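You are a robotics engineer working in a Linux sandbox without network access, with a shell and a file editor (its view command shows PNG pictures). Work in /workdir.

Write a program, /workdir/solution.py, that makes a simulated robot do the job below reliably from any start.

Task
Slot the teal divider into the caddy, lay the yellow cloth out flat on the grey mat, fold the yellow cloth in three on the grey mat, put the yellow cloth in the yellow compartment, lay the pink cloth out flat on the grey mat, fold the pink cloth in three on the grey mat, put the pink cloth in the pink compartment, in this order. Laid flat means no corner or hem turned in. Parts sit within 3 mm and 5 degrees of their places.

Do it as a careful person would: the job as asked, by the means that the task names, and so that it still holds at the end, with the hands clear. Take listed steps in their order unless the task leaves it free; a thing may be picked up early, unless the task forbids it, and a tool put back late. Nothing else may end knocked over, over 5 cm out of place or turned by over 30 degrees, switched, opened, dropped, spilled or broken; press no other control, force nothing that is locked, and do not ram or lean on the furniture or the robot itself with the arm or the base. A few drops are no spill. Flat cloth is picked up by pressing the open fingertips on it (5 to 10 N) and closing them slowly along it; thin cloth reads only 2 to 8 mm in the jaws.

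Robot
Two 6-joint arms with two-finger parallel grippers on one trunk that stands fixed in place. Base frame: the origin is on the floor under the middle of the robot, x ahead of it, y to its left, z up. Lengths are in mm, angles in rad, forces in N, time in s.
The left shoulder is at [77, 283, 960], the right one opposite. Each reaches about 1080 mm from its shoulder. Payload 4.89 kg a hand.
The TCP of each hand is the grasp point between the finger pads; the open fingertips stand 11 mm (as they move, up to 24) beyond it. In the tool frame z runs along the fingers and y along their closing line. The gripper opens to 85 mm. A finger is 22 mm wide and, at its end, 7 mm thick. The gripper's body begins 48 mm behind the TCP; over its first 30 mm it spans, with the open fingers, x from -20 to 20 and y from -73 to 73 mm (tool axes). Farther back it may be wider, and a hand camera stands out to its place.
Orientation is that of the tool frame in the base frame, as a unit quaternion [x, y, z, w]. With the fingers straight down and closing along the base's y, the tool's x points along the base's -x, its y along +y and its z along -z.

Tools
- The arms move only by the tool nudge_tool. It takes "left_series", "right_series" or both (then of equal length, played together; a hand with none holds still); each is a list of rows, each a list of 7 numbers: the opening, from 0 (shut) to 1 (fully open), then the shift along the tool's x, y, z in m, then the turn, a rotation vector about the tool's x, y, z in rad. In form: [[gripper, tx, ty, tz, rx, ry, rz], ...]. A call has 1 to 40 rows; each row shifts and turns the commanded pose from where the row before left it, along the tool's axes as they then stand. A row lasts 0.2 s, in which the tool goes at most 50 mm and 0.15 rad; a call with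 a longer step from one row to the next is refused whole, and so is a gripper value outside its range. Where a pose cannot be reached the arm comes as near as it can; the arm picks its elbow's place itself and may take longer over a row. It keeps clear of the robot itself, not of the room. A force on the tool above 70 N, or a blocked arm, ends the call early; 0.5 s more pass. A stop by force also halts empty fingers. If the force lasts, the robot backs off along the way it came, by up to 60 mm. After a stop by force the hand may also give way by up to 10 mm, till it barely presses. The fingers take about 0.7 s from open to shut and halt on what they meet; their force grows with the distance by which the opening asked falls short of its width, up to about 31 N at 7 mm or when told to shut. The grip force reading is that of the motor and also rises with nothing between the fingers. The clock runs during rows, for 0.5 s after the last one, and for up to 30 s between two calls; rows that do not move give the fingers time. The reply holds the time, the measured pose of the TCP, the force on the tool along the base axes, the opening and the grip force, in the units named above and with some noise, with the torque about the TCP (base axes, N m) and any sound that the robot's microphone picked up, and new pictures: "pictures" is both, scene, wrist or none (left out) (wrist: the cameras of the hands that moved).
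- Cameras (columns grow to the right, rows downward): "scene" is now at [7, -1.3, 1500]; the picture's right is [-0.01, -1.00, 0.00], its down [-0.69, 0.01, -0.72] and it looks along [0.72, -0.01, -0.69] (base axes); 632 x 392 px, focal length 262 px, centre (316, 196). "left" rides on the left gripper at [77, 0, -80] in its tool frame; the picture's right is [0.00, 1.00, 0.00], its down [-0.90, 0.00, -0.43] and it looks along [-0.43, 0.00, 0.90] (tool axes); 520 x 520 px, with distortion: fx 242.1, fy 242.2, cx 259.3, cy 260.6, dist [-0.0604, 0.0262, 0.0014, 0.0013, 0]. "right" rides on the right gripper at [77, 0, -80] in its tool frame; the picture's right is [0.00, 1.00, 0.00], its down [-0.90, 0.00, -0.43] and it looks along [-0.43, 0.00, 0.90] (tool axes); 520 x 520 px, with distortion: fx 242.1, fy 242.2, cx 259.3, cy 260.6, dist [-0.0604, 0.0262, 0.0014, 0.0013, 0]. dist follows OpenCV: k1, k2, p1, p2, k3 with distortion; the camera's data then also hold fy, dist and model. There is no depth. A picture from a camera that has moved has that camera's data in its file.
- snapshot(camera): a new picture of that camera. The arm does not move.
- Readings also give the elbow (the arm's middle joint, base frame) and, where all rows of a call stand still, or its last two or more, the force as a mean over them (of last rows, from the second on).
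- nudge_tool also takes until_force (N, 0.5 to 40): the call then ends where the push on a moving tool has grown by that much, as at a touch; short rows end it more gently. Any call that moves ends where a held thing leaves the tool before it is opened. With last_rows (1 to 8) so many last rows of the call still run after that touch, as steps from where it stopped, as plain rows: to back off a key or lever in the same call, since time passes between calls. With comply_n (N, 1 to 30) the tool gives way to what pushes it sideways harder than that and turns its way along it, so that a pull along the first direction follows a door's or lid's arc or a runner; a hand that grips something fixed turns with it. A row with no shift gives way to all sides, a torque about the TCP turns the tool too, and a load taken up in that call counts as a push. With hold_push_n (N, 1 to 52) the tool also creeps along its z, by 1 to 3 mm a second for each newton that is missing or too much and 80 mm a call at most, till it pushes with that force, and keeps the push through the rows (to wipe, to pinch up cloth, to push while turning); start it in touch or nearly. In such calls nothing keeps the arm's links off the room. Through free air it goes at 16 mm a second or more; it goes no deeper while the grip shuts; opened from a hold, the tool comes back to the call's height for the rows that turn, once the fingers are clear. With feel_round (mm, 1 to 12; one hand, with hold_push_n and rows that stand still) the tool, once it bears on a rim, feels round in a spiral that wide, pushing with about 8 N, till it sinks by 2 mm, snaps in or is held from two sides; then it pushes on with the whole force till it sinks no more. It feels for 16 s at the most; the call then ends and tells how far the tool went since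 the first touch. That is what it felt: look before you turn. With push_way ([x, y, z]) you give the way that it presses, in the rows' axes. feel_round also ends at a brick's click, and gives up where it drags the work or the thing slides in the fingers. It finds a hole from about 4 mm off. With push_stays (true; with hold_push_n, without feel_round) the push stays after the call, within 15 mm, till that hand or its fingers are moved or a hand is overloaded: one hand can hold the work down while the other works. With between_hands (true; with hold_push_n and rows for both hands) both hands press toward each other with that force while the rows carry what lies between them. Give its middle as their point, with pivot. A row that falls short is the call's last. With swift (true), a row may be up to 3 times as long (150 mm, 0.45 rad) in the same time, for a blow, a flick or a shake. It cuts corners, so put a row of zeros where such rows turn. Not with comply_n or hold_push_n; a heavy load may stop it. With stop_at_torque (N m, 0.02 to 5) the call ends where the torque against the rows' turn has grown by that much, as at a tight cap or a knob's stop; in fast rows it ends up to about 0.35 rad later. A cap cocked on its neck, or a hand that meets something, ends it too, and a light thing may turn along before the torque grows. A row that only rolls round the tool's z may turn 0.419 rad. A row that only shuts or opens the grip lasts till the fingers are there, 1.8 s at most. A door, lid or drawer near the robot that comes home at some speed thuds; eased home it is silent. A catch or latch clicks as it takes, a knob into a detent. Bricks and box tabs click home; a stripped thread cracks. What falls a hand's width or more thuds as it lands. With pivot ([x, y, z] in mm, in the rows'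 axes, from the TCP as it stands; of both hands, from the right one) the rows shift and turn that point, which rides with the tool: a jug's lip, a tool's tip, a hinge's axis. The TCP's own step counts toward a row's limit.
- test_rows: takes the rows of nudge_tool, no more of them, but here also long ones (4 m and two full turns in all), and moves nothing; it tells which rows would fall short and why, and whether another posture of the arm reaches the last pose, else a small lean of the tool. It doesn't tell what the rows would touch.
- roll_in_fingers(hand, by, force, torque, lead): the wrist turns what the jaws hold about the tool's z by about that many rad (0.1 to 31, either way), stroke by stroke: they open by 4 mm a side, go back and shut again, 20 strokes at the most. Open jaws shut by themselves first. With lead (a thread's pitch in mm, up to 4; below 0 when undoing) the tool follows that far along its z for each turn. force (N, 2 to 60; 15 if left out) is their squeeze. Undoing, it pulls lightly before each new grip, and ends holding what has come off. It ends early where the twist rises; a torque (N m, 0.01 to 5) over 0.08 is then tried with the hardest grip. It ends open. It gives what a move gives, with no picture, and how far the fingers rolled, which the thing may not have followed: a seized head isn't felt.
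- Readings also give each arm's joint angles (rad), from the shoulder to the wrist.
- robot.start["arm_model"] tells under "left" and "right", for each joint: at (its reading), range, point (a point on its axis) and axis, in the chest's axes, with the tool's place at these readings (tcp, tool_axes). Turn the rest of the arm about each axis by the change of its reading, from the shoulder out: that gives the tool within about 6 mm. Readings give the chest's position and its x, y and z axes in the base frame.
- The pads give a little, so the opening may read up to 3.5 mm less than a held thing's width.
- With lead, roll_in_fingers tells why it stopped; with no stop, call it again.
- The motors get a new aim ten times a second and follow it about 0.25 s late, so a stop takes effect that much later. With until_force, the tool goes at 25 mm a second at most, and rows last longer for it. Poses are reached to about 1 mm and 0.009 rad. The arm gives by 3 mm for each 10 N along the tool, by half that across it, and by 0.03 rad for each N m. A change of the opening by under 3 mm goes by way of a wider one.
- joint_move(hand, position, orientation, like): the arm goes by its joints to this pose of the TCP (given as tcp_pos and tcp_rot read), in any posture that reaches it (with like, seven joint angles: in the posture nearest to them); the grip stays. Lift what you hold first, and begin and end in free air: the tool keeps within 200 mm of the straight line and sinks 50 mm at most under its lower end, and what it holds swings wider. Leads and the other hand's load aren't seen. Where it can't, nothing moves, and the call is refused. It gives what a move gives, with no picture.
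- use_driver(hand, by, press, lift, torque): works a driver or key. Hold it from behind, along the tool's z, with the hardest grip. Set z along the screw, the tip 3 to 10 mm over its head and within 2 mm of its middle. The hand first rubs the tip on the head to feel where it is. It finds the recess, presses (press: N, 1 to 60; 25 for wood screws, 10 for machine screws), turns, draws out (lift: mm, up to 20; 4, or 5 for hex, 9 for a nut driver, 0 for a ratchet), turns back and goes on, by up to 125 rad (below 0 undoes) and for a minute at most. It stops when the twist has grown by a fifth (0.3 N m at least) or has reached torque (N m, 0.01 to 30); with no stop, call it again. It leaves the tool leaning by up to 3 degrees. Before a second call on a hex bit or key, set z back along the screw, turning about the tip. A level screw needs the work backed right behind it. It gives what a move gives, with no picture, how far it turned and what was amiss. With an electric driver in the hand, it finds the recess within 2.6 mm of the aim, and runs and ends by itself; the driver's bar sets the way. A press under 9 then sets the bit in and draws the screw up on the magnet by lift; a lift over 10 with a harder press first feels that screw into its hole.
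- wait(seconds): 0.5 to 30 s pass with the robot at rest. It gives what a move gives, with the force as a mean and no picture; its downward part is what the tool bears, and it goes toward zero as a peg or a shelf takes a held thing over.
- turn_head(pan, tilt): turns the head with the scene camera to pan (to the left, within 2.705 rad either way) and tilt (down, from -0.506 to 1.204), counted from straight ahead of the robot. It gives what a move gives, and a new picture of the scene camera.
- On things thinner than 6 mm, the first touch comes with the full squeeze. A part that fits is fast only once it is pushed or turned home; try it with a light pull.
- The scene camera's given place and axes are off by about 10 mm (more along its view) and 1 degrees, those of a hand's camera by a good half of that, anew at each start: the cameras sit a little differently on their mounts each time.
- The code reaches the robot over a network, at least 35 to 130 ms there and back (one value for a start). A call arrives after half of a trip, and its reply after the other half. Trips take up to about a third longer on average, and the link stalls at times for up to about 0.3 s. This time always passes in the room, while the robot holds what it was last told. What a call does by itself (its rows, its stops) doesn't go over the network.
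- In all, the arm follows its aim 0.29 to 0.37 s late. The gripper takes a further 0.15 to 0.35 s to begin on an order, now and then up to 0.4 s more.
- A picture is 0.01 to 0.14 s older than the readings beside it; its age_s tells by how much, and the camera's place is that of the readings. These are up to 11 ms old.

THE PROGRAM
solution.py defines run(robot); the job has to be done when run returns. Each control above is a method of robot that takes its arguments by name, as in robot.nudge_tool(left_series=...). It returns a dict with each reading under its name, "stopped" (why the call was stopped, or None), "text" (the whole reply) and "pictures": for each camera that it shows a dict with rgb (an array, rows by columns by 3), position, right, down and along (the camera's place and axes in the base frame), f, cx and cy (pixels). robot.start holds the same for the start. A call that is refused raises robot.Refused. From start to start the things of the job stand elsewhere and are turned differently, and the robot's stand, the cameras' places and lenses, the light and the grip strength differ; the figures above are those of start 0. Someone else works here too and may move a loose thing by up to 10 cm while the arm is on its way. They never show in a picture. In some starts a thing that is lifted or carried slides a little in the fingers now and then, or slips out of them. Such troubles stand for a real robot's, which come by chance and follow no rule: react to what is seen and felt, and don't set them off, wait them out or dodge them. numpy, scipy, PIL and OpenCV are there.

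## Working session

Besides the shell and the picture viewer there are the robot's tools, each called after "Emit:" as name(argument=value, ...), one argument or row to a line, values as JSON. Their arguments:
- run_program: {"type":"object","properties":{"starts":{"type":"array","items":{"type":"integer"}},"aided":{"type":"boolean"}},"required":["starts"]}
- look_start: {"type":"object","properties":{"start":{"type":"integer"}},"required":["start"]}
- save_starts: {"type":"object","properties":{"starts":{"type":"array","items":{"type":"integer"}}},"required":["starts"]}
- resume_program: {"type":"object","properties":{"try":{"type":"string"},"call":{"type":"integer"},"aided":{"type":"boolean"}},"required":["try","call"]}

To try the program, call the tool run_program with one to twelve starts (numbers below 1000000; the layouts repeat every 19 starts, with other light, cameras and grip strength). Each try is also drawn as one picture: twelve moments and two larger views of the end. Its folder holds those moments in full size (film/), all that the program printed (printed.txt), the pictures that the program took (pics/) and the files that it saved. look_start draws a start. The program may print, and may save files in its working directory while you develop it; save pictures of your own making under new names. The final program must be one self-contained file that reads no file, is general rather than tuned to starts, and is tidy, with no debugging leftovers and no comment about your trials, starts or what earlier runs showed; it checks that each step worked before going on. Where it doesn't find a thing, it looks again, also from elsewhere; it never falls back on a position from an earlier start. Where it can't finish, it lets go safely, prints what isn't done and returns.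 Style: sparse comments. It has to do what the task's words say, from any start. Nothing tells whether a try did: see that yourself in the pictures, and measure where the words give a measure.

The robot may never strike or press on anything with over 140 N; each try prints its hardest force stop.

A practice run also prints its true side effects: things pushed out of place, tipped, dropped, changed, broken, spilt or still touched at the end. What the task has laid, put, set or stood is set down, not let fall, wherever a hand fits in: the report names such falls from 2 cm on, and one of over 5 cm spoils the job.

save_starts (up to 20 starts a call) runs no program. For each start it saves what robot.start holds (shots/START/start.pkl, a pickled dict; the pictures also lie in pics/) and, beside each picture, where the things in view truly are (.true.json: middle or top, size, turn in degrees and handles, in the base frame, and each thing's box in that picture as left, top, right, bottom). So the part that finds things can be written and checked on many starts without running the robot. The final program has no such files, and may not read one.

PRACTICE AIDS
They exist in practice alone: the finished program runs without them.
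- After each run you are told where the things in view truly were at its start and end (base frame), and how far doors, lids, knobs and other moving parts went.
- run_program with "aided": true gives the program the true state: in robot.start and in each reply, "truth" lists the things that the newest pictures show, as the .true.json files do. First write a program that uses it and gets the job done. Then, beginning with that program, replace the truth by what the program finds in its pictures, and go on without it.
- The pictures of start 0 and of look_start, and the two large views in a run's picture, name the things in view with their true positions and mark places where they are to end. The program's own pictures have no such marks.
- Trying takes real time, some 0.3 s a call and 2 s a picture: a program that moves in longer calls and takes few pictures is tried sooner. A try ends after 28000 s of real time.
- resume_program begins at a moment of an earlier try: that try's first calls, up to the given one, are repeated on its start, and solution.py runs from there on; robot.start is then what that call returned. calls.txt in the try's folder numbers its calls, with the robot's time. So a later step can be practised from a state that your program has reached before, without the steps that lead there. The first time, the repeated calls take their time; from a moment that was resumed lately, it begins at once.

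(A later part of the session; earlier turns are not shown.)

```bash
cd /workdir; cat dev/p3_divider.py; cat dev/mock.py; cat dev/sum.py
```

```text
# ---------------------------------------------------------------- the table

class Table:
    """What is known of the work place; measuring the mat also calibrates the hand cameras."""

    def __init__(self, arms):
        self.arms = arms
        self.mats = {}
        self.caddy = self.yellow_side = None
        arms.park(*HANDS)
        rough = self.find_mat()
        for h in HANDS:
            rough = self.mats[h] = self.calibrate(h, rough)
            if h == 'left':
                arms.park(h)
        self.mat = self.mats['right']
        self.calibrate_head()

    def head_views(self):
        for pan, tilt in ((0.0, 0.8), (-0.45, 0.75), (0.45, 0.75), (0.0, 0.55)):
            self.arms.robot.turn_head(pan=pan, tilt=tilt)
            yield self.arms.look('scene')

    def hand_views(self, h, places):
        for x, y in places:
            self.arms.travel(**{h: camera_at((x, y, TABLE_GUESS + 400), 0)})
            yield self.arms.look(h)

    def find_mat(self):
        for views in (self.head_views(), self.hand_views('left', ((600, 100), (600, -100)))):
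            for view in views:
                mat = rough_mat(view)
                if mat is not None:
                    return mat
        raise Failed('the grey mat was not found')

    def calibrate(self, h, mat):
        arms, s = self.arms, SIDE[h]
        for attempt in range(3):
            arms.white[h], arms.mount[h] = np.ones(3), np.zeros(6)
            arms.travel(**{h: camera_at(mat.point(-105, 0, 310 + 30 * attempt), 0)})
            views = [arms.look(h)]
            mat = rough_mat(views[0]) or mat
            arms.white[h] = table_white(Plan(views[0], mat.centre, 220, mat.z, 3.0).rgb)
            views[0].rgb /= arms.white[h].astype(np.float32)
            for u, v, z, yaw, tilt in ((0, 40 * s, 280, -80 * s, 0), (-150, 0, 200, 0, -12), (0, -20 * s, 240, 80 * s, 22)):
                arms.travel(**{h: camera_at(mat.point(u, v, z + 30 * attempt), yaw, tilt)})
                views.append(arms.look(h))
            fit = fit_mount(views, mat)
            if fit is not None:
                arms.mount[h] = fit[0]
                log('calib', h, np.degrees(fit[0][:3]), fit[0][3:], fit[1].centre, fit[1].yaw)
                return fit[1]
        raise Failed(f'the {h} camera could not be calibrated on the mat')

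    def calibrate_head(self):
        view = next(self.head_views())
        seen = rough_mat(view)
        if seen is not None:
            self.arms.mount['scene'][:3] = Rot.align_vectors([view.rays(self.mat.centre)], [view.rays(seen.centre)])[0].as_rotvec()

    def left_view(self):
        """A picture of the left camera, placed as the right arm measures the table."""
        view, a, b = self.arms.look('left'), self.mats['left'], self.mats['right']
        turn = Rot.from_euler('z', b.yaw - a.yaw, degrees=True).as_matrix()
        view.R, view.pos = turn @ view.R, b.centre + turn @ (view.pos - a.centre)
        return view

    def search(self, finder, places):
        """The first result of `finder` in pictures of the head, then of the right hand."""
        self.arms.park(*HANDS)
        for view in self.head_views():
            tint = table_white(Plan(view, self.mat.centre, 260, self.mat.z, 3.0).rgb * self.arms.white['scene'])
            view.rgb *= (self.arms.white['scene'] / tint).astype(np.float32)
            self.arms.white['scene'] = tint
            found = finder(view)
            if found is not None:
                return found
        for view in self.hand_views('right', [self.mat.point(u, v)[:2] for u, v in places]):
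            found = finder(view)
            if found is not None:
                return found
        return None

    def find_caddy(self):
        found = self.search(lambda view: rough_caddy(view, self.mat.centre), ((-60, -300), (-60, 0), (80, -200)))
        if found is None:
            raise Failed('the caddy was not found')
        self.caddy, self.yellow_side = found

    def measure_caddy(self):
        """Averages two looks from either side of the slot."""
        fits = []
        for attempt in range(7):
            if self.caddy is None or (attempt == 4 and not fits):
                self.find_caddy()
            place = self.caddy.point(-25, 40 if attempt % 2 else -40, 270 + 30 * (attempt // 2))
            self.arms.travel(right=camera_at(place, self.caddy.yaw, 12))
            view = self.arms.look('right')
            self.caddy, self.yellow_side = rough_caddy(view, self.mat.centre) or (self.caddy, self.yellow_side)
            fit = fit_caddy(view, self.caddy, self.yellow_side)
            if fit is None:
                continue
            self.caddy = fit
            fits.append(fit)
            if len(fits) > 1 and np.linalg.norm(fit.centre - fits[-2].centre) < 3:
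                self.caddy = Frame((fit.centre + fits[-2].centre) / 2, (fit.yaw + fits[-2].yaw) / 2)
                return
        raise Failed('the caddy could not be measured')

    def caddy_unmoved(self):
        fit = fit_caddy(self.arms.look('right'), self.caddy, self.yellow_side, 0)
        if fit is None:
            return False
        off = self.caddy.local(fit.centre)
        return abs(off[0]) < 4 and abs(off[1]) < 1.5 and abs(fit.yaw - self.caddy.yaw) < 0.5


# ---------------------------------------------------------------- the divider

class Divider:
    REST_HEIGHT = 26.5  # of the standing board's middle over the mat
    RIM = 35.0  # of the caddy over its floor
    END = 122  # from the board's middle to a grasp at its end

    def __init__(self, table):
        self.table, self.arms = table, table.arms
        self.z = table.mat.z + self.REST_HEIGHT
        self.hold = None  # the board's middle and turn in the tool's frame
        self.bias = None  # of the left camera along the slot
        self.slide = 0.0
        self.dropped, self.misses = False, 0

    def grasp_pose(self, board):
        """Square to the board and near its middle, leaning only as far as the reach asks."""
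        options = []
        outward = self.arms.outward('right', board.centre)
        along = board.u * np.sign(board.u @ outward)
        across = board.v * np.sign(board.v @ outward)
        for shift in (0, 15, 30):
            for pitch in (0, 10, 20, 30):
                for roll in range(0, 46):
                    yaw = wrap(bearing(-along)) if pitch else wrap(board.yaw + 90, 180) - 90
                    rot = (Rot.from_rotvec(np.radians(roll) * np.cross(-UP, across))
                           * Pose((0, 0, 0), yaw, pitch * along).rot)
                    top = board.centre - shift * along + UP * BOARD[2] / 2
                    pose = Pose.of(top + (12 - 0.25 * roll) * rot.apply(UP), rot, yaw, 50)
                    if self.arms.spare_reach('right', pose) > 3:
                        options.append((3 * roll + 0.3 * pitch + 0.3 * shift, pose))
                        break
        if not options:
            raise Failed('the divider is out of reach')
        return min(options, key=lambda o: o[0])[1]

    def find(self):
        board = self.table.search(lambda view: rough_board(view, self.table.mat.centre, self.z, 520),
                                  ((100, 0), (100, -250), (100, 150), (-100, 0)))
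        if board is None:
            raise Failed('the divider was not found')
        return board

    def pick(self):
        arms = self.arms
        board = self.find()
        for attempt in range(12):
            lying = self.lying(board) if attempt or self.dropped else None
            if lying is not None:
                if self.raise_lying(lying):
                    return
                board = self.find()
                continue
            across = board.v * np.sign(board.v @ arms.outward('right', board.centre))
            arms.travel(right=camera_on(board.centre, bearing(across), 290 + 30 * (attempt % 3), 38))
            view = arms.look('right')
            seen = rough_board(view, board.centre, self.z, 320)
            if seen is None:
                board = self.find()
                continue
            exact = standing_board(view, seen)
            board = exact or seen
            if exact is None and attempt < 2:
                continue
            grasp = self.grasp_pose(board)
            back = -grasp.rot.apply(UP)
            arms.travel(right=[grasp.moved(110 * back), grasp.moved(45 * back)])
            if not self.still_standing(board) or not arms.go(right=grasp, step=8, until_force=6):
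                arms.go(right=arms.aim['right'].moved(100 * back))
                continue
            arms.go(right=[grasp.but(gap=g).moved(0.01 * k * back) for k, g in enumerate((35, 22, 14, 8, 0, 0))])
            log('closed', arms.width('right'), arms.force('right'), arms.now['right_ft_torque'])
            if not 2 < arms.width('right') < 8:
                arms.go(right=[grasp, grasp.moved(100 * back)])
                continue
            arms.holding['right'] = 1.5
            arms.go(right=grasp.moved(20 * back), step=8)
            arms.go(right=grasp.moved(60 * back + (1 - back[2]) * 60 * UP), step=25)
            upright = Rot.from_euler('z', board.yaw, degrees=True)
            tipped = Rot.align_vectors([grasp.rot.apply([0, 1, 0]), board.u],
                                       [board.v * np.sign(board.v @ grasp.rot.apply([0, 1, 0])), board.u])[0] * upright
            centre = board.centre + (UP - tipped.apply(UP)) * BOARD[2] / 2
            self.hold = grasp.rot.inv().apply(centre - grasp.pos) * [1, 0, 1], grasp.rot.inv() * tipped
            return
        raise Failed('the divider could not be picked up')

    def still_standing(self, board):
        top = np.array([board.point(u, 0, BOARD[2] / 2) for u in np.linspace(-50, 50, 21)])
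        near = np.stack([top + v * board.v for v in np.linspace(-5, 5, 11)])
        return coloured(self.arms.look('right').sample(near), 'teal').any(0).mean() > 0.7

    def lying(self, board):
        """The board's frame if it lies flat, judged from above."""
        arms, centre = self.arms, at(board.centre, self.table.mat.z + 5)
        arms.travel(right=camera_on(centre, bearing(arms.outward('right', centre)), 330, 18))
        plan = Plan(arms.look('right'), centre, 260, centre[2])
        picture(plan, 'board')
        for blob in blobs(closed(coloured(plan.rgb, 'teal'), 9), 6000):
            centre, long, short, yaw = plan.rectangle(blob)
            log('lying?', centre, long, short, yaw)
            if abs(long - BOARD[0]) < 35 and 33 < short < 65:
                return Frame(centre, yaw)
        return None

    def flat_grasps(self, board):
        """Grasps across the lying board, the best first: (hand, pose, whether it suits a handover)."""
        options = []
        for h in HANDS:
            for u in (-self.END, -60, 0, 60, self.END):
                at_end = h == 'left' and abs(u) == self.END
                yaw = bearing(-u * board.u) if at_end else wrap(board.yaw, 180)
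                point = at(board.point(u, 0), self.table.mat.z - 2)
                way = board.u * np.sign(board.u @ self.arms.outward(h, point))
                pose = self.arms.tips_at(h, point, yaw, 66, way=way)
                lean = np.linalg.norm(pose.lean)
                if lean < 55 and abs(yaw) < 150:
                    options.append((lean + abs(yaw) / 60 - abs(u) / 60 - 5 * at_end, h, pose, at_end and lean == 0))
        return [option[1:] for option in sorted(options, key=lambda o: o[0])]

    def raise_lying(self, board):
        """Takes the board across its width and hands it over, or first lays it on the mat within the left hand's reach."""
        arms, mat = self.arms, self.table.mat
        grasps = self.flat_grasps(board)
        if not grasps:
            raise Failed('the lying divider is out of reach')
        h, pose, direct = grasps[self.misses % len(grasps)]
        log('flat grasp', h, pose.pos, pose.yaw, pose.lean)
        arms.park(OTHER[h])
        arms.travel(**{h: [pose.moved(130 * UP), pose.moved(50 * UP)]})
        arms.settle(h)
        arms.go(**{h: pose.moved(-6 * UP)}, step=8, until_force=4)
        down = arms.aim[h]
        arms.go(**{h: [down.opened(g).moved(UP) for g in (66, 58, 52, 46)] + [down.opened(46).but(gap=0).moved(UP)] * 3})
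        log('flat closed', arms.width(h), arms.measured(h).pos[2] + 21.5 - 43 - mat.z, arms.force(h))
        if not 36 < arms.width(h) < 50:
            arms.go(**{h: [down.moved(3 * UP)] * 3 + [down.moved(70 * UP)]})
            self.misses += 1
            return False
        arms.holding[h], self.misses = 30.0, 0
        arms.go(**{h: arms.aim[h].moved(75 * UP)}, step=15)
        if direct and self.hand_over():
            return True
        on_mat = pose.moved(at(mat.centre - board.centre, 0))
        arms.go(**{h: on_mat.moved(80 * UP)}, step=25, turn=0.08)
        arms.set_down({h: on_mat.moved(-8 * UP)})
        return False

    def hand_over(self):
        """The left hand tips the board, and the right hand takes it by its upper edge."""
        arms, mat = self.arms, self.table.mat
        centre = mat.point(20, 0, 140)
        offer = Pose(centre - self.END * mat.u, mat.yaw, -45 * mat.v)
        offer = offer.moved(-18 * offer.rot.apply(UP))
        grasp = Pose(centre, mat.yaw, 45 * mat.v, 66)
        back = -grasp.rot.apply(UP)
        grasp = grasp.moved(11 * back)
        if not arms.go(left=[offer.but(lean=0 * UP), offer], step=25, turn=0.08):
            return False
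        arms.travel(right=[grasp.moved(150 * back), grasp.moved(60 * back)])
        if arms.go(right=grasp, step=8, until_force=4):
            arms.go(right=[grasp.but(gap=g).moved(0.01 * k * back) for k, g in enumerate((50, 35, 22, 14, 8, 0, 0))])
        log('handed', arms.width('right'), arms.width('left'), arms.force('right'))
        if not 2 < arms.width('right') < 20:
            arms.go(right=[arms.aim['right'].but(gap=66)] * 3 + [grasp.moved(150 * back)])
            arms.park('right')
            return False
        arms.holding = {'left': None, 'right': 1.5}
        offer = offer.but(gap=75)
        arms.go(left=[offer] * 3 + [offer.moved(-120 * offer.rot.apply(UP))], step=20)
        arms.park('left')
        self.hold = np.array([0, 0, 11.0]), Pose(centre).rot.inv()
        return True

    def tool_for(self, near, far, slide=0.0):
        """The hand's pose that puts the held board's lower corners at (aside, height over the caddy's floor)."""
        caddy, (offset, turn) = self.table.caddy, self.hold
        aside, rise = np.subtract(far, near) / BOARD[0]
        board = Rot.from_euler('ZY', [np.radians(caddy.yaw) + aside, -np.arcsin(rise)])
        centre = caddy.point(slide, *np.add(near, far) / 2) + board.apply(UP) * BOARD[2] / 2
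        rot = board * Rot.from_euler('z', np.pi * (turn.apply([1, 0, 0])[0] > 0)) * turn.inv()
        return Pose.of(centre - rot.apply(offset), rot, caddy.yaw, 0)

    def hover(self):
        """Brings the board next to the slot and makes sure that the caddy is still there."""
        for attempt in range(3):
            self.arms.travel(right=self.tool_for((25, self.RIM + 55), (25, self.RIM + 55)))
            if attempt == 2 or self.table.caddy_unmoved():
                return
            self.table.measure_caddy()

    def side_views(self):
        caddy = self.table.caddy
        for attempt in range(3):
            stand = camera_on(caddy.point(0, 0, self.RIM + 15), caddy.yaw - 90, 320 + 30 * attempt, 55 - 5 * attempt)
            if np.linalg.norm(self.arms.aim['left'].pos - stand.pos) > 20:
                self.arms.travel(left=stand)
            yield self.table.left_view()

    def seen_board(self, centre):
        """The middle and the slope of the board over the slot, judged against the caddy by the left camera."""
        caddy = self.table.caddy
        for view in self.side_views():
            ends = board_ends(view, centre, caddy.u, UP)
            floor = floor_edges(view, caddy, 'yellow' if self.table.yellow_side > 0 else 'pink', 1, 8)[1:]
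            if self.bias is None and min(map(len, floor)) > 4:
                self.bias = np.mean([np.median(caddy.local(pts)[:, 0]) for pts in floor]) * caddy.u
            if ends is not None and self.bias is not None:
                log('seen', ends.mean(0) - centre, self.bias, ends[1, 2] - ends[0, 2], np.linalg.norm(ends[1] - ends[0]))
                return ends.mean(0) - self.bias, np.arcsin((ends[1, 2] - ends[0, 2]) / BOARD[0])
        raise Failed('the held divider could not be seen')

    def measure_hold(self):
        """Updates how the board sits in the fingers; returns the heights of its near and far lower corner."""
        tool, (offset, turn) = self.arms.measured('right'), self.hold
        centre, slope = self.seen_board(tool.pos + tool.rot.apply(offset))
        along = (tool.rot * turn).apply([1, 0, 0])
        slipped = slope - np.arcsin(along[2] * np.sign(along @ self.table.caddy.u))
        turn = tool.rot.inv() * Rot.from_rotvec(-slipped * self.table.caddy.v) * tool.rot * turn
        self.hold = tool.rot.inv().apply(centre - tool.pos) * [1, 0, 1], turn
        return centre[2] - self.table.caddy.z - BOARD[2] / 2 + np.array([-0.5, 0.5]) * slope * BOARD[0]

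    def sweep(self, width):
        """Places (aside, height) for a lower corner that feels from side to side for its slot as it sinks."""
        t = np.linspace(0, 1, 39)
        aside = width * np.sin(6 * np.pi * t) * np.interp(t, [0, 0.1, 0.75, 1], [0.6, 1, 1, 0.3])
        return np.c_[aside, self.RIM + np.interp(t, [0, 0.75, 1], [1.5, -3.5, -8])]

    def enter(self, width):
        """Feels the far end into its ribs, then the near end while the far one bears against the caddy's wall."""
        arms, rim = self.arms, self.RIM
        self.bias, self.slide = None, 3.0
        for near, far in ((45, 45), (20, 10)):
            arms.go(right=self.tool_for((0, rim + near), (0, rim + far), -3), step=15)
            arms.settle('right')
            self.measure_hold()
        arms.go(right=[self.tool_for((0, rim + 10), far, -3) for far in self.sweep(width)])
        heights = self.measure_hold()
        log('far', heights - rim, arms.force('right'), arms.now['right_ft_torque'])
        for width in (3.0, 4.0, 5.0):
            if heights[1] > rim - 3.5:
                return False
            arms.go(right=self.tool_for((0, rim + 6), (0, rim - 8), self.slide), step=2)
            log('wall', arms.force('right'), arms.now['right_ft_torque'])
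            slides = self.slide + np.linspace(0, 1.5, 39)
            arms.go(right=[self.tool_for(near, (0, rim - 8), slide) for near, slide in zip(self.sweep(width), slides)])
            self.slide = slides[-1]
            heights = self.measure_hold()
            log('near', heights - rim, arms.force('right'), arms.now['right_ft_torque'])
            if heights.max() < rim - 3.5:
                return True
        return False

    def press_home(self):
        """Presses the board down, and lets go if it then stands level on the caddy's floor."""
        arms = self.arms
        arms.go(right=[self.tool_for((0, z), (0, z), self.slide - 1) for z in (14, -6)], step=4, until_force=6)
        level = arms.aim['right']
        arms.go(right=[level] * 6, hold_push_n=12)
        log('down', arms.measured('right').pos - self.tool_for((0, 0), (0, 0)).pos, arms.force('right'), arms.now['right_ft_torque'])
        arms.go(right=level)
        if not self.seated():
            return False
        arms.holding['right'] = None
        arms.go(right=level.but(gap=30))
        arms.go(right=level.but(gap=30).moved(80 * UP))
        return True

    def seated(self):
        for view in self.side_views():
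            tops = board_top(view, self.table.caddy)
            log('seated?', tops)
            if tops is not None:
                return abs(tops - BOARD[2] - 1).max() < 6
        return False

    def slot_in(self):
        arms = self.arms
        self.table.measure_caddy()
        for attempt in range(7):
            try:
                if arms.holding['right'] is None:
                    self.pick()
                self.hover()
                if self.enter(3.0 + 0.7 * min(attempt, 3)) and self.press_home() and self.seated():
                    log('seated', True)
                    return
                arms.go(right=arms.aim['right'].moved(45 * UP), step=12)
            except Slipped:
                self.dropped = True
        raise Failed('the divider did not go into its slot')
# dry run of the cloth moves on an ideal robot: catches exceptions, reports reach and arm clearance
import sys,os,pickle
os.chdir('/tmp'); sys.path.insert(0,'/workdir/dev')
src=open('/workdir/solution.py').read(); exec(src)
import cam
caps=open('/workdir/dev/caps.py').read(); exec(caps[caps.index('def links'):caps.index("if __name__")])
def log(*a): pass
def show(*a): pass
def in_caddy(*a): pass
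def picture(*a): pass
def curtain(*a): pass
class Mock:
    class Refused(Exception): pass
    def __init__(s):
        s.start=pickle.load(open('/workdir/shots/0/start.pkl','rb')); s.now=dict(s.start); s.rec=[]
    def nudge_tool(s,**kw):
        rows={h:kw[h+'_series'] for h in HANDS if h+'_series' in kw}
        for i in range(len(next(iter(rows.values())))):
            for h,r in rows.items():
                g,*t=r[i]; R=Rot.from_quat(s.now[h+'_tcp_rot'])
                assert np.linalg.norm(t[:3])<0.0501 and np.linalg.norm(t[3:])<0.1501,(t,)
                s.now[h+'_tcp_pos']=(np.array(s.now[h+'_tcp_pos'])+R.apply(t[:3])*1000).tolist(); s.now[h+'_tcp_rot']=(R*Rot.from_rotvec(t[3:])).as_quat().tolist()
                s.now[h+'_grip_width']=max(g*85,2)
            s.rec.append({h:Pose.of(s.now[h+'_tcp_pos'],Rot.from_quat(s.now[h+'_tcp_rot']),0,s.now[h+'_grip_width']) for h in HANDS})
        return dict(s.now,stopped=None,time_s=0)
    def snapshot(s,camera): return s.start
    def turn_head(s,**k): return s.start
def rect(c,size,z=743):
    p=Plan.__new__(Plan); p.origin=np.array(c[:2],float)-260; p.res=1.; p.z=z
    m=np.zeros((520,520),bool); m[260-size[1]//2:260+size[1]//2,260-size[0]//2:260+size[0]//2]=1
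    return Sheet(p,m)
def report(tag):
    rec=r.rec; r.rec=[]
    if not rec: return ''
    c=min((*clear(p['left'],p['right']),2*i,len(rec)) for i,p in enumerate(rec[::2])); sp=min(arms.spare_reach(h,p[h]) for p in rec for h in HANDS)
    far=max((p[h].pos-242*p[h].rot.apply(UP))[0] for p in rec for h in HANDS)
    return f"{tag}: clr {c[0]}{'' if c[0]>40 else c[1:]} reach {sp:.0f} wx {far-tab.mat.centre[0]:.0f} |"
Cloth.unmoved=lambda *a:True
if __name__=='__main__':
  for k in map(int,sys.argv[1:]):
    r=Mock(); arms=Arms(r); L=_LAYOUTS[k]; tab=Table.__new__(Table); tab.arms=arms
    tab.mat=Frame((*L[:2],741),0); tab.caddy=Frame((L[0]+5,L[1]-325,745),0); tab.yellow_side=1; out=[]
    for name in ('yellow','pink'):
        c=Cloth(tab,name); arms.park(*HANDS); r.rec=[]; m=tab.mat
        c.lay(rect((L[2]+(-90 if name=='yellow' else 88),L[3]),(190,186),749),1 if name=='yellow' else -1); out.append(report('lay'))
        if name=='pink':
            c.lay(rect(m.centre,(260,260)),1);c.lay(rect(m.centre,(260,260)),-1); c.draw_edge(rect(m.centre,(260,260)),1); c.draw_edge(rect(m.centre,(260,260)),-1); out.append(report('relay'))
            for tn in (-90,90):
                for e in (-1,1):
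                    s=rect(m.centre,(260,260)).turned(tn); mid=s.corner(e,1)+s.corner(e,-1)
                    if abs(tn-bearing(mid))<92:
                        arms.travel(right=camera_on(m.centre,0,370,5),left=Pose(m.point(-60,330,220),-90)); r.rec=[]; c.lay(s,e); out.append(report(f'side{tn},{e}'))
            c.fold(rect(m.point(-18,0),(260,260))); out.append(report('fold'))
        c.hanging_length=lambda:60; c.compartment_below=lambda g:True
        c.store(rect(m.point(68,0),(94,264))); out.append(report('store'))
    c.compartment_below=lambda g:False; c.store(rect(m.point(68,0),(94,264))); out.append(report('back'))
    arms.holding['left']=0.8; c.put_back(); out.append(report('one'))
    Cloth.hanging_length(c); Cloth.compartment_below(c,c.compartment()); c.is_folded(rect(m.point(68,0),(94,264))); c.best_edge(rect(m.centre,(260,260)),0*UP); c.lay(rect(m.centre,(130,130)),1); out.append(report('lump')); c.is_flat(rect(m.centre,(260,260)),112)
    print(k,*out)
import sys,glob,re
for d in sorted(glob.glob(f'runs/{sys.argv[1]}_start*'),key=lambda s:int(s.split('start')[1])):
    if sys.argv[2:] and d.split('start')[1] not in sys.argv[2:]: continue
    out=[]
    try: lines=open(d+'/log.txt').readlines()
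    except OSError: continue
    for l in lines:
        w=re.sub(r"np.float64|np.int64|array|[][(),']",' ',l).split()
        if len(w)<2: continue
        k=w[1]
        if k=='VARIANT': out.append(' '.join(w[2:]))
        elif k=='SHEET': out.append(f"#{w[2]}:{w[w.index('side')+1]}"+(f"/{max(map(int,w[w.index('ang')+1:w.index('ang')+5]))}" if int(w[w.index('side')+1])>245 else ''))
        elif k=='span': out.append(f'LAY{float(w[2]):.0f}'+(f'@{float(w[3]):.0f}' if w[3:] and abs(float(w[3]))>20 else ''))
        elif k=='pinched' and min(float(x) for x in w[3::2])<1.3: out.append('miss')
        elif k=='folded': out.append('FOLD')
        elif k=='hanging': out.append(f'hang{w[2]}')
        elif k=='seated': out.append(f'seated@{w[0]}')
        elif k in('LOST','FAILED','CADDY','STORED','NOTE'): out.append(' '.join(w[1:])+('\n    ' if k=='CADDY' else ''))
    print(d.split('start')[1],*out,'END',w[0])
```

```bash
cd /workdir; grep -n -B12 -A8 "stopped: .*70\|stopped: .*force on" runs/031_start112/log.txt | cut -c1-260 | head -80; python3 - <<'E'
import pickle,json,glob
for f in glob.glob('shots/17/pics/*scene*.true.json')+glob.glob('shots/17/*.true.json'):
    print(f); print(open(f).read()[:3000])
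E
```

```text
4-  42.9   fit_caddy [ 765.53 -299.17    0.05  149.32    8.72] 0.11 [60, 20, 9, 60, 20, 20]
5-  45.1   fit_caddy [ 765.4  -299.52    0.09  149.33    8.71] 0.09 [60, 20, 20, 60, 20, 12]
6-  53.0   standing [1009.6   -74.21  766.84] 67.62 298.99
7-  62.5 closed 4.4 [-0.08 -0.07 -0.09] [0.0, -0.02, -0.01]
8-  69.0   fit_caddy [ 764.72 -299.34   -0.01  149.      8.77] 0.07 [34, 18, 38, 20]
9-  75.4 seen [-0.57 -0.   15.52] [-1.25 -0.   -0.  ] 2.38 299.71
10-  78.1 seen [ -2.5   -0.   -18.59] [-1.25 -0.   -0.  ] 0.95 300.61
11-  86.8 seen [-0.84 -0.   -0.04] [-1.25 -0.   -0.  ] -18.11 300.77
12-  86.8 far [  6.79 -11.34] [-0.4  0.   0.6] [0.01, -0.01, -0.02]
13-  88.2 wall [-2.7 -0.2 -1.4] [-0.03, 0.1, 0.02]
14-  96.8 seen [-0.94 -0.   -0.04] [-1.25 -0.   -0.  ] 0.1 299.41
15-  96.8 near [-12.27 -12.17] [-2.  -0.1  0.5] [-0.01, -0.03, 0.03]
16:  99.4    stopped: stopped in row 9 (right hand): the force on the tool changed by as much as was asked; the commanded pose now lies on the row's line, as far along as the tool got
17- 101.3 down [ 2.82  0.02 -2.21] [3.97 0.09 9.65] [0.02, 0.16, -0.04]
18- 102.2 seated? [45.01 43.35]
19- 104.9 seated? [45.04 44.09]
20- 104.9 seated True
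21- 113.9 SHEET 1 [-51. 288.] 0 size [192. 187.] side 172 ang [141, 90, 90, 90] sides [160. 172. 158. 185.] top [(46.0, [6, 5, 2, 1])]
22- 113.9   take left [782.69 406.27 748.34] 8 -87.52 [0. 0. 0.]
23- 113.9   take right [790.69 221.27 748.34] 20 77.48 [ 3.47 15.62  0.  ]
24- 121.2   unmoved 0.16
25- 127.1   touch [1.11 3.92] [(array([-0.4,  0.5,  7.6]), [0.03, 0.12, 0.01]), (array([-0.1, -1.1,  8. ]), [-0.1, -0.09, -0.02])]
26- 129.8   shut [('left', 1.9), ('right', 1.6)]
27- 130.7   pinched [('left', 1.9), ('right', 1.6)]
28: 138.8    stopped: stopped in row 9 (right hand): the force on the tool changed by as much as was asked; the commanded pose now lies on the row's line, as far along as the tool got
29- 138.8   span 165.4
30- 155.8 SHEET 2 [ 32. -25.] 1 size [255. 263.] side 247 ang [94, 95, 75, 174] sides [227. 253. 243. 238.] top [(11.0, [1, 1, 5, 21])]
31- 165.8   touch [0.96 0.76] [(array([-0.4,  0.1,  2.1]), [0.01, 0.03, 0.0]), (array([-0.4, -0.4,  2.3]), [0.0, 0.0, 0.0])]
32- 172.7 SHEET 3 [-19.  -5.] -1 size [266. 266.] side 254 ang [98, 94, 87, 128] sides [254. 259. 255. 238.] top [(12.0, [3, 2, 3, 1])]
33- 182.8   touch [1.06 0.96] [(array([-0.6,  0.2,  2.3]), [0.02, -0.01, 0.03]), (array([-0.6, -0.4,  2.2]), [-0.01, 0.05, 0.03])]
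34- 189.4 SHEET 4 [ 25. -19.] 1 size [266. 268.] side 255 ang [99, 94, 83, 118] sides [254. 258. 254. 245.] top [(12.0, [3, 1, 2, 18])]
35- 199.3   touch [0.76 0.66] [(array([-0.4, -0.7,  2.1]), [-0.06, 0.02, -0.03]), (array([-0.4, -0. ,  2.2]), [0.03, 0.0, -0.01])]
36- 206.0 SHEET 5 [-21.  -5.] -1 size [264. 268.] side 256 ang [98, 94, 82, 108] sides [253. 260. 255. 254.] top [(4.0, [3, 2, 2, 3])]
--
42- 234.4   fit_caddy [ 769.39 -299.21    0.14  149.22    8.57] 0.11 [60, 20, 20, 60, 20, 20]
43- 234.4   caddy [3.48 0.11] [3.93 0.12]
44- 236.9 SHEET 6 [59. -6.] -2 size [ 98. 275.] side 156 ang [119, 87, 90, 119] sides [ 85. 268.  82. 265.] top [(18.0, [4, 7, 2, 2])]
45- 241.8   unmoved 0.02
46- 247.3   touch [1.42 1.62] [(array([-1.8,  0.7,  7.9]), [-0.03, 0.28, -0.01]), (array([-1.8, -0.8,  7.8]), [-0.05, 0.25, 0.01])]
47- 250.4   shut [('left', 4.9), ('right', 8.1)]
48- 257.7 NOTE squeezed [6.7]
49- 265.0 NOTE squeezed [5.6]
50- 266.9   pinched [('left', 2.8), ('right', 2.2)]
51- 270.6   hanging 96 51.49
52- 275.7   carried True [2.8, 2.2] [  0.06 -25.     0.  ]
53- 275.7   below [[np.float64(1.0), np.float64(1.0)], [np.float64(0.0), np.float64(0.0)]]
54: 282.1    stopped: stopped in row 13 (right hand): the force on the tool changed by as much as was asked; the commanded pose now lies on the row's line, as far along as the tool got
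55- 282.1   lowered True False [  0.06 -25.     0.  ] [[-11.0, 110.0, 10], [-11.0, -112.0, 12]]
56- 289.0   upright [0. 0. 0.]
57- 299.6   fit_caddy [ 769.25 -299.21    0.18  149.33    8.59] 0.11 [60, 20, 20, 60, 20, 20]
58- 299.6   caddy [-0.45  0.61] [-0.15  0.  ]
59- 299.6 STORED 0.26 [] [([[133, -25], [129, 48], [-125, 48], [-121, -32]], 34.0)]
60- 308.1 SHEET 9 [120. 289.] -1 size [191. 193.] side 174 ang [94, 95, 85, 105] sides [177. 166. 188. 148.] top [(41.0, [3, 7, 9, 7])]
61- 308.1   take left [787.19 399.27 748.34] 0 -91.04 [0. 0. 0.]
62- 308.1   take right [784.19 233.27 748.34] 16 73.96 [ 8.84 30.75  0.  ]
63- 322.0   touch [-0.54] [(array([-0.4,  0.2,  1.8]), [0.02, 0.02, 0.02])]
64: 322.9    stopped: stopped in row 2 (left hand): the force on the tool passed its limit at 70 N (the readings are from after the stop); the commanded pose is now the measured one
65- 332.2   touch [1.76] [(array([-0.5,  0.1,  2.4]), [-0.03, -0.01, -0.04])]
66- 341.8 SHEET 10 [ 22. 287.] -4 size [237. 181.] side 164 ang [99, 90, 86, 92] sides [184.  56. 234. 198.] top [(54.0, [0, 7, 6, 8])]
67- 341.8   take left [906.07 392.1  748.34] 32 -120.32 [0. 0. 0.]
68- 341.8   take right [806.07 221.1  748.34] 18 59.68 [12.12 20.72  0.  ]
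69- 347.8   unmoved 0.06
70: 350.9    stopped: stopped in row 5 (right hand): the force on the tool changed by as much as was asked; the commanded pose now lies on the row's line, as far along as the tool got
71- 353.7   touch [1.01 4.95] [(array([-1. ,  0.3,  7.5]), [-0.01, -0.01, 0.01]), (array([ 0. , -0.7,  8.1]), [0.07, 0.1, 0.03])]
72- 356.4   shut [('left', 1.6), ('right', 1.7)]
73- 357.3   pinched [('left', 1.6), ('right', 1.7)]
74: 365.4    stopped: stopped in row 11 (right hand): the force on the tool changed by as much as was asked; the commanded pose now lies on the row's line, as far along as the tool got
75- 365.4   span 182.11
76- 383.1 SHEET 11 [31.  6.] -1 size [258. 268.] side 239 ang [98, 95, 90, 90] sides [251. 210. 246. 256.] top [(23.0, [3, 2, 1, 1])]
77- 393.0   touch [0.66 0.76] [(array([-0.4,  0.3,  2.3]), [-0.02, -0.01, -0.02]), (array([-0.4, -0.2,  1.9]), [-0.03, 0.0, 0.0])]
78- 400.3 SHEET 12 [-17.  -2.] 0 size [263. 270.] side 255 ang [106, 98, 94, 94] sides [254. 257. 254. 253.] top [(7.0, [2, 3, 2, 3])]
79- 405.1   unmoved 0.05
80- 411.6   touch [0.66 0.96] [(array([-2. ,  0.8,  8.5]), [0.02, 0.1, 0.03]), (array([-1.9, -0.9,  7.8]), [-0.08, 0.05, 0.01])]
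81- 414.5   shut [('left', 2.5), ('right', 2.2)]
82- 416.0   pinched [('left', 2.0), ('right', 2.2)]
shots/17/pics/000_scene.true.json
{"time_s": 0.0, "things": [{"name": "caddy divider", "centre": [1010.0, -75.0, 768.0], "size": [298.0, 5.0, 45.0], "yaw": -112.0, "tilt": 0, "foot_top_z": [746.0, 791.0], "box": [284, 134, 357, 157]}, {"name": "yellow cloth", "centre": [702.0, 311.0, 756.0], "corners": [[791.0, 222.0, 758.0], [784.0, 405.0, 763.0], [623.0, 405.0, 745.0], [627.0, 223.0, 745.0]], "top_z": 789.0, "box": [171, 187, 236, 229]}, {"name": "grey mat", "top": [760.0, 25.0, 742.0], "size": [326.0, 326.0], "yaw": -90.0}, {"name": "yellow compartment", "top": [765.0, -235.0, 745.0], "size": [120.0, 294.0], "yaw": -90.0}, {"name": "pink cloth", "centre": [876.0, 313.0, 757.0], "corners": [[968.0, 254.0, 745.0], [967.0, 397.0, 756.0], [787.0, 403.0, 745.0], [792.0, 236.0, 745.0]], "top_z": 787.0, "box": [185, 155, 239, 195]}, {"name": "pink compartment", "top": [765.0, -365.0, 745.0], "size": [120.0, 294.0], "yaw": -90.0}, {"name": "wash tub", "centre": [791.0, 314.0, 757.0], "size": [190.0, 360.0, 35.0], "yaw": -90.0, "tilt": 0, "foot_top_z": [740.0, 775.0], "box": [168, 154, 244, 236]}, {"name": "tin", "centre": [715.0, 520.0, 749.0], "size": [38.0, 38.0, 19.0], "yaw": -78.0, "tilt": 0, "foot_top_z": [740.0, 759.0], "box": [135, 205, 150, 217]}, {"name": "ring cutter", "centre": [815.0, 520.0, 750.0], "size": [36.0, 36.0, 20.0], "yaw": -90.0, "tilt": 0, "foot_top_z": [740.0, 760.0], "box": [146, 184, 158, 195]}, {"name": "cloth caddy", "centre": [765.0, -300.0, 760.0], "size": [260.0, 310.0, 40.0], "yaw": -90.0, "tilt": 0, "foot_top_z": [740.0, 780.0], "box": [346, 156, 444, 228]}, {"name": "pink box right front ear", "centre": [689.0, 618.0, 741.0], "handles": [[666.0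, 623.0, 741.0]], "moves": "turns", "axis": [0.0, 1.0, 0.0], "pivot": [718.0, 618.0, 741.0], "now": -0.0, "shut_open": [90.0, 0.0], "box": [98, 213, 120, 228]}, {"name": "pink box right side", "centre": [791.0, 618.0, 741.0], "moves": "turns", "axis": [-1.0, 0.0, 0.0], "pivot": [791.0, 643.0, 741.0], "now": 0.0, "shut_open": [90.0, 0.0], "box": [105, 183, 137, 214]}]}
```

```bash
cd /workdir; ls runs/031_start112 runs/031_start112/pics | head -120; grep -n "stop" runs/031_start112/calls.txt | head -20
```

```text
runs/031_start112:
calls.txt
film
film.png
log.txt
pics
printed.txt
solution.py
top01_yellow.png
top02_yellow.png
top03_yellow.png
top04_yellow.png
top05_yellow.png
top06_yellow.png
top07_curtain.png
top08_caddy.png
top09_pink.png
top10_pink.png
top11_pink.png
top12_pink.png
top13_pink.png
top14_curtain.png
top15_caddy.png

runs/031_start112/pics:
000_left.json
000_left.png
000_right.json
000_right.png
000_scene.json
000_scene.png
002_scene.json
002_scene.png
003_scene.json
003_scene.png
005_left.json
005_left.png
008_left.json
008_left.png
010_left.json
010_left.png
013_left.json
013_left.png
017_right.json
017_right.png
019_right.json
019_right.png
022_right.json
022_right.png
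024_right.json
024_right.png
025_scene.json
025_scene.png
026_scene.json
026_scene.png
028_scene.json
028_scene.png
029_scene.json
029_scene.png
031_right.json
031_right.png
034_right.json
034_right.png
036_scene.json
036_scene.png
037_scene.json
037_scene.png
039_right.json
039_right.png
042_right.json
042_right.png
050_right.json
050_right.png
055_left.json
055_left.png
058_left.json
058_left.png
061_left.json
061_left.png
065_left.json
065_left.png
070_left.json
070_left.png
073_left.json
073_left.png
076_scene.json
076_scene.png
077_scene.json
077_scene.png
079_left.json
079_left.png
083_right.json
083_right.png
103_right.json
103_right.png
113_right.json
113_right.png
122_right.json
122_right.png
132_right.json
132_right.png
135_right.json
135_right.png
148_right.json
148_right.png
150_right.json
150_right.png
153_right.json
153_right.png
163_scene.json
163_scene.png
165_right.json
165_right.png
178_right.json
178_right.png
181_scene.json
181_scene.png
182_scene.json
182_scene.png
184_left.json
```

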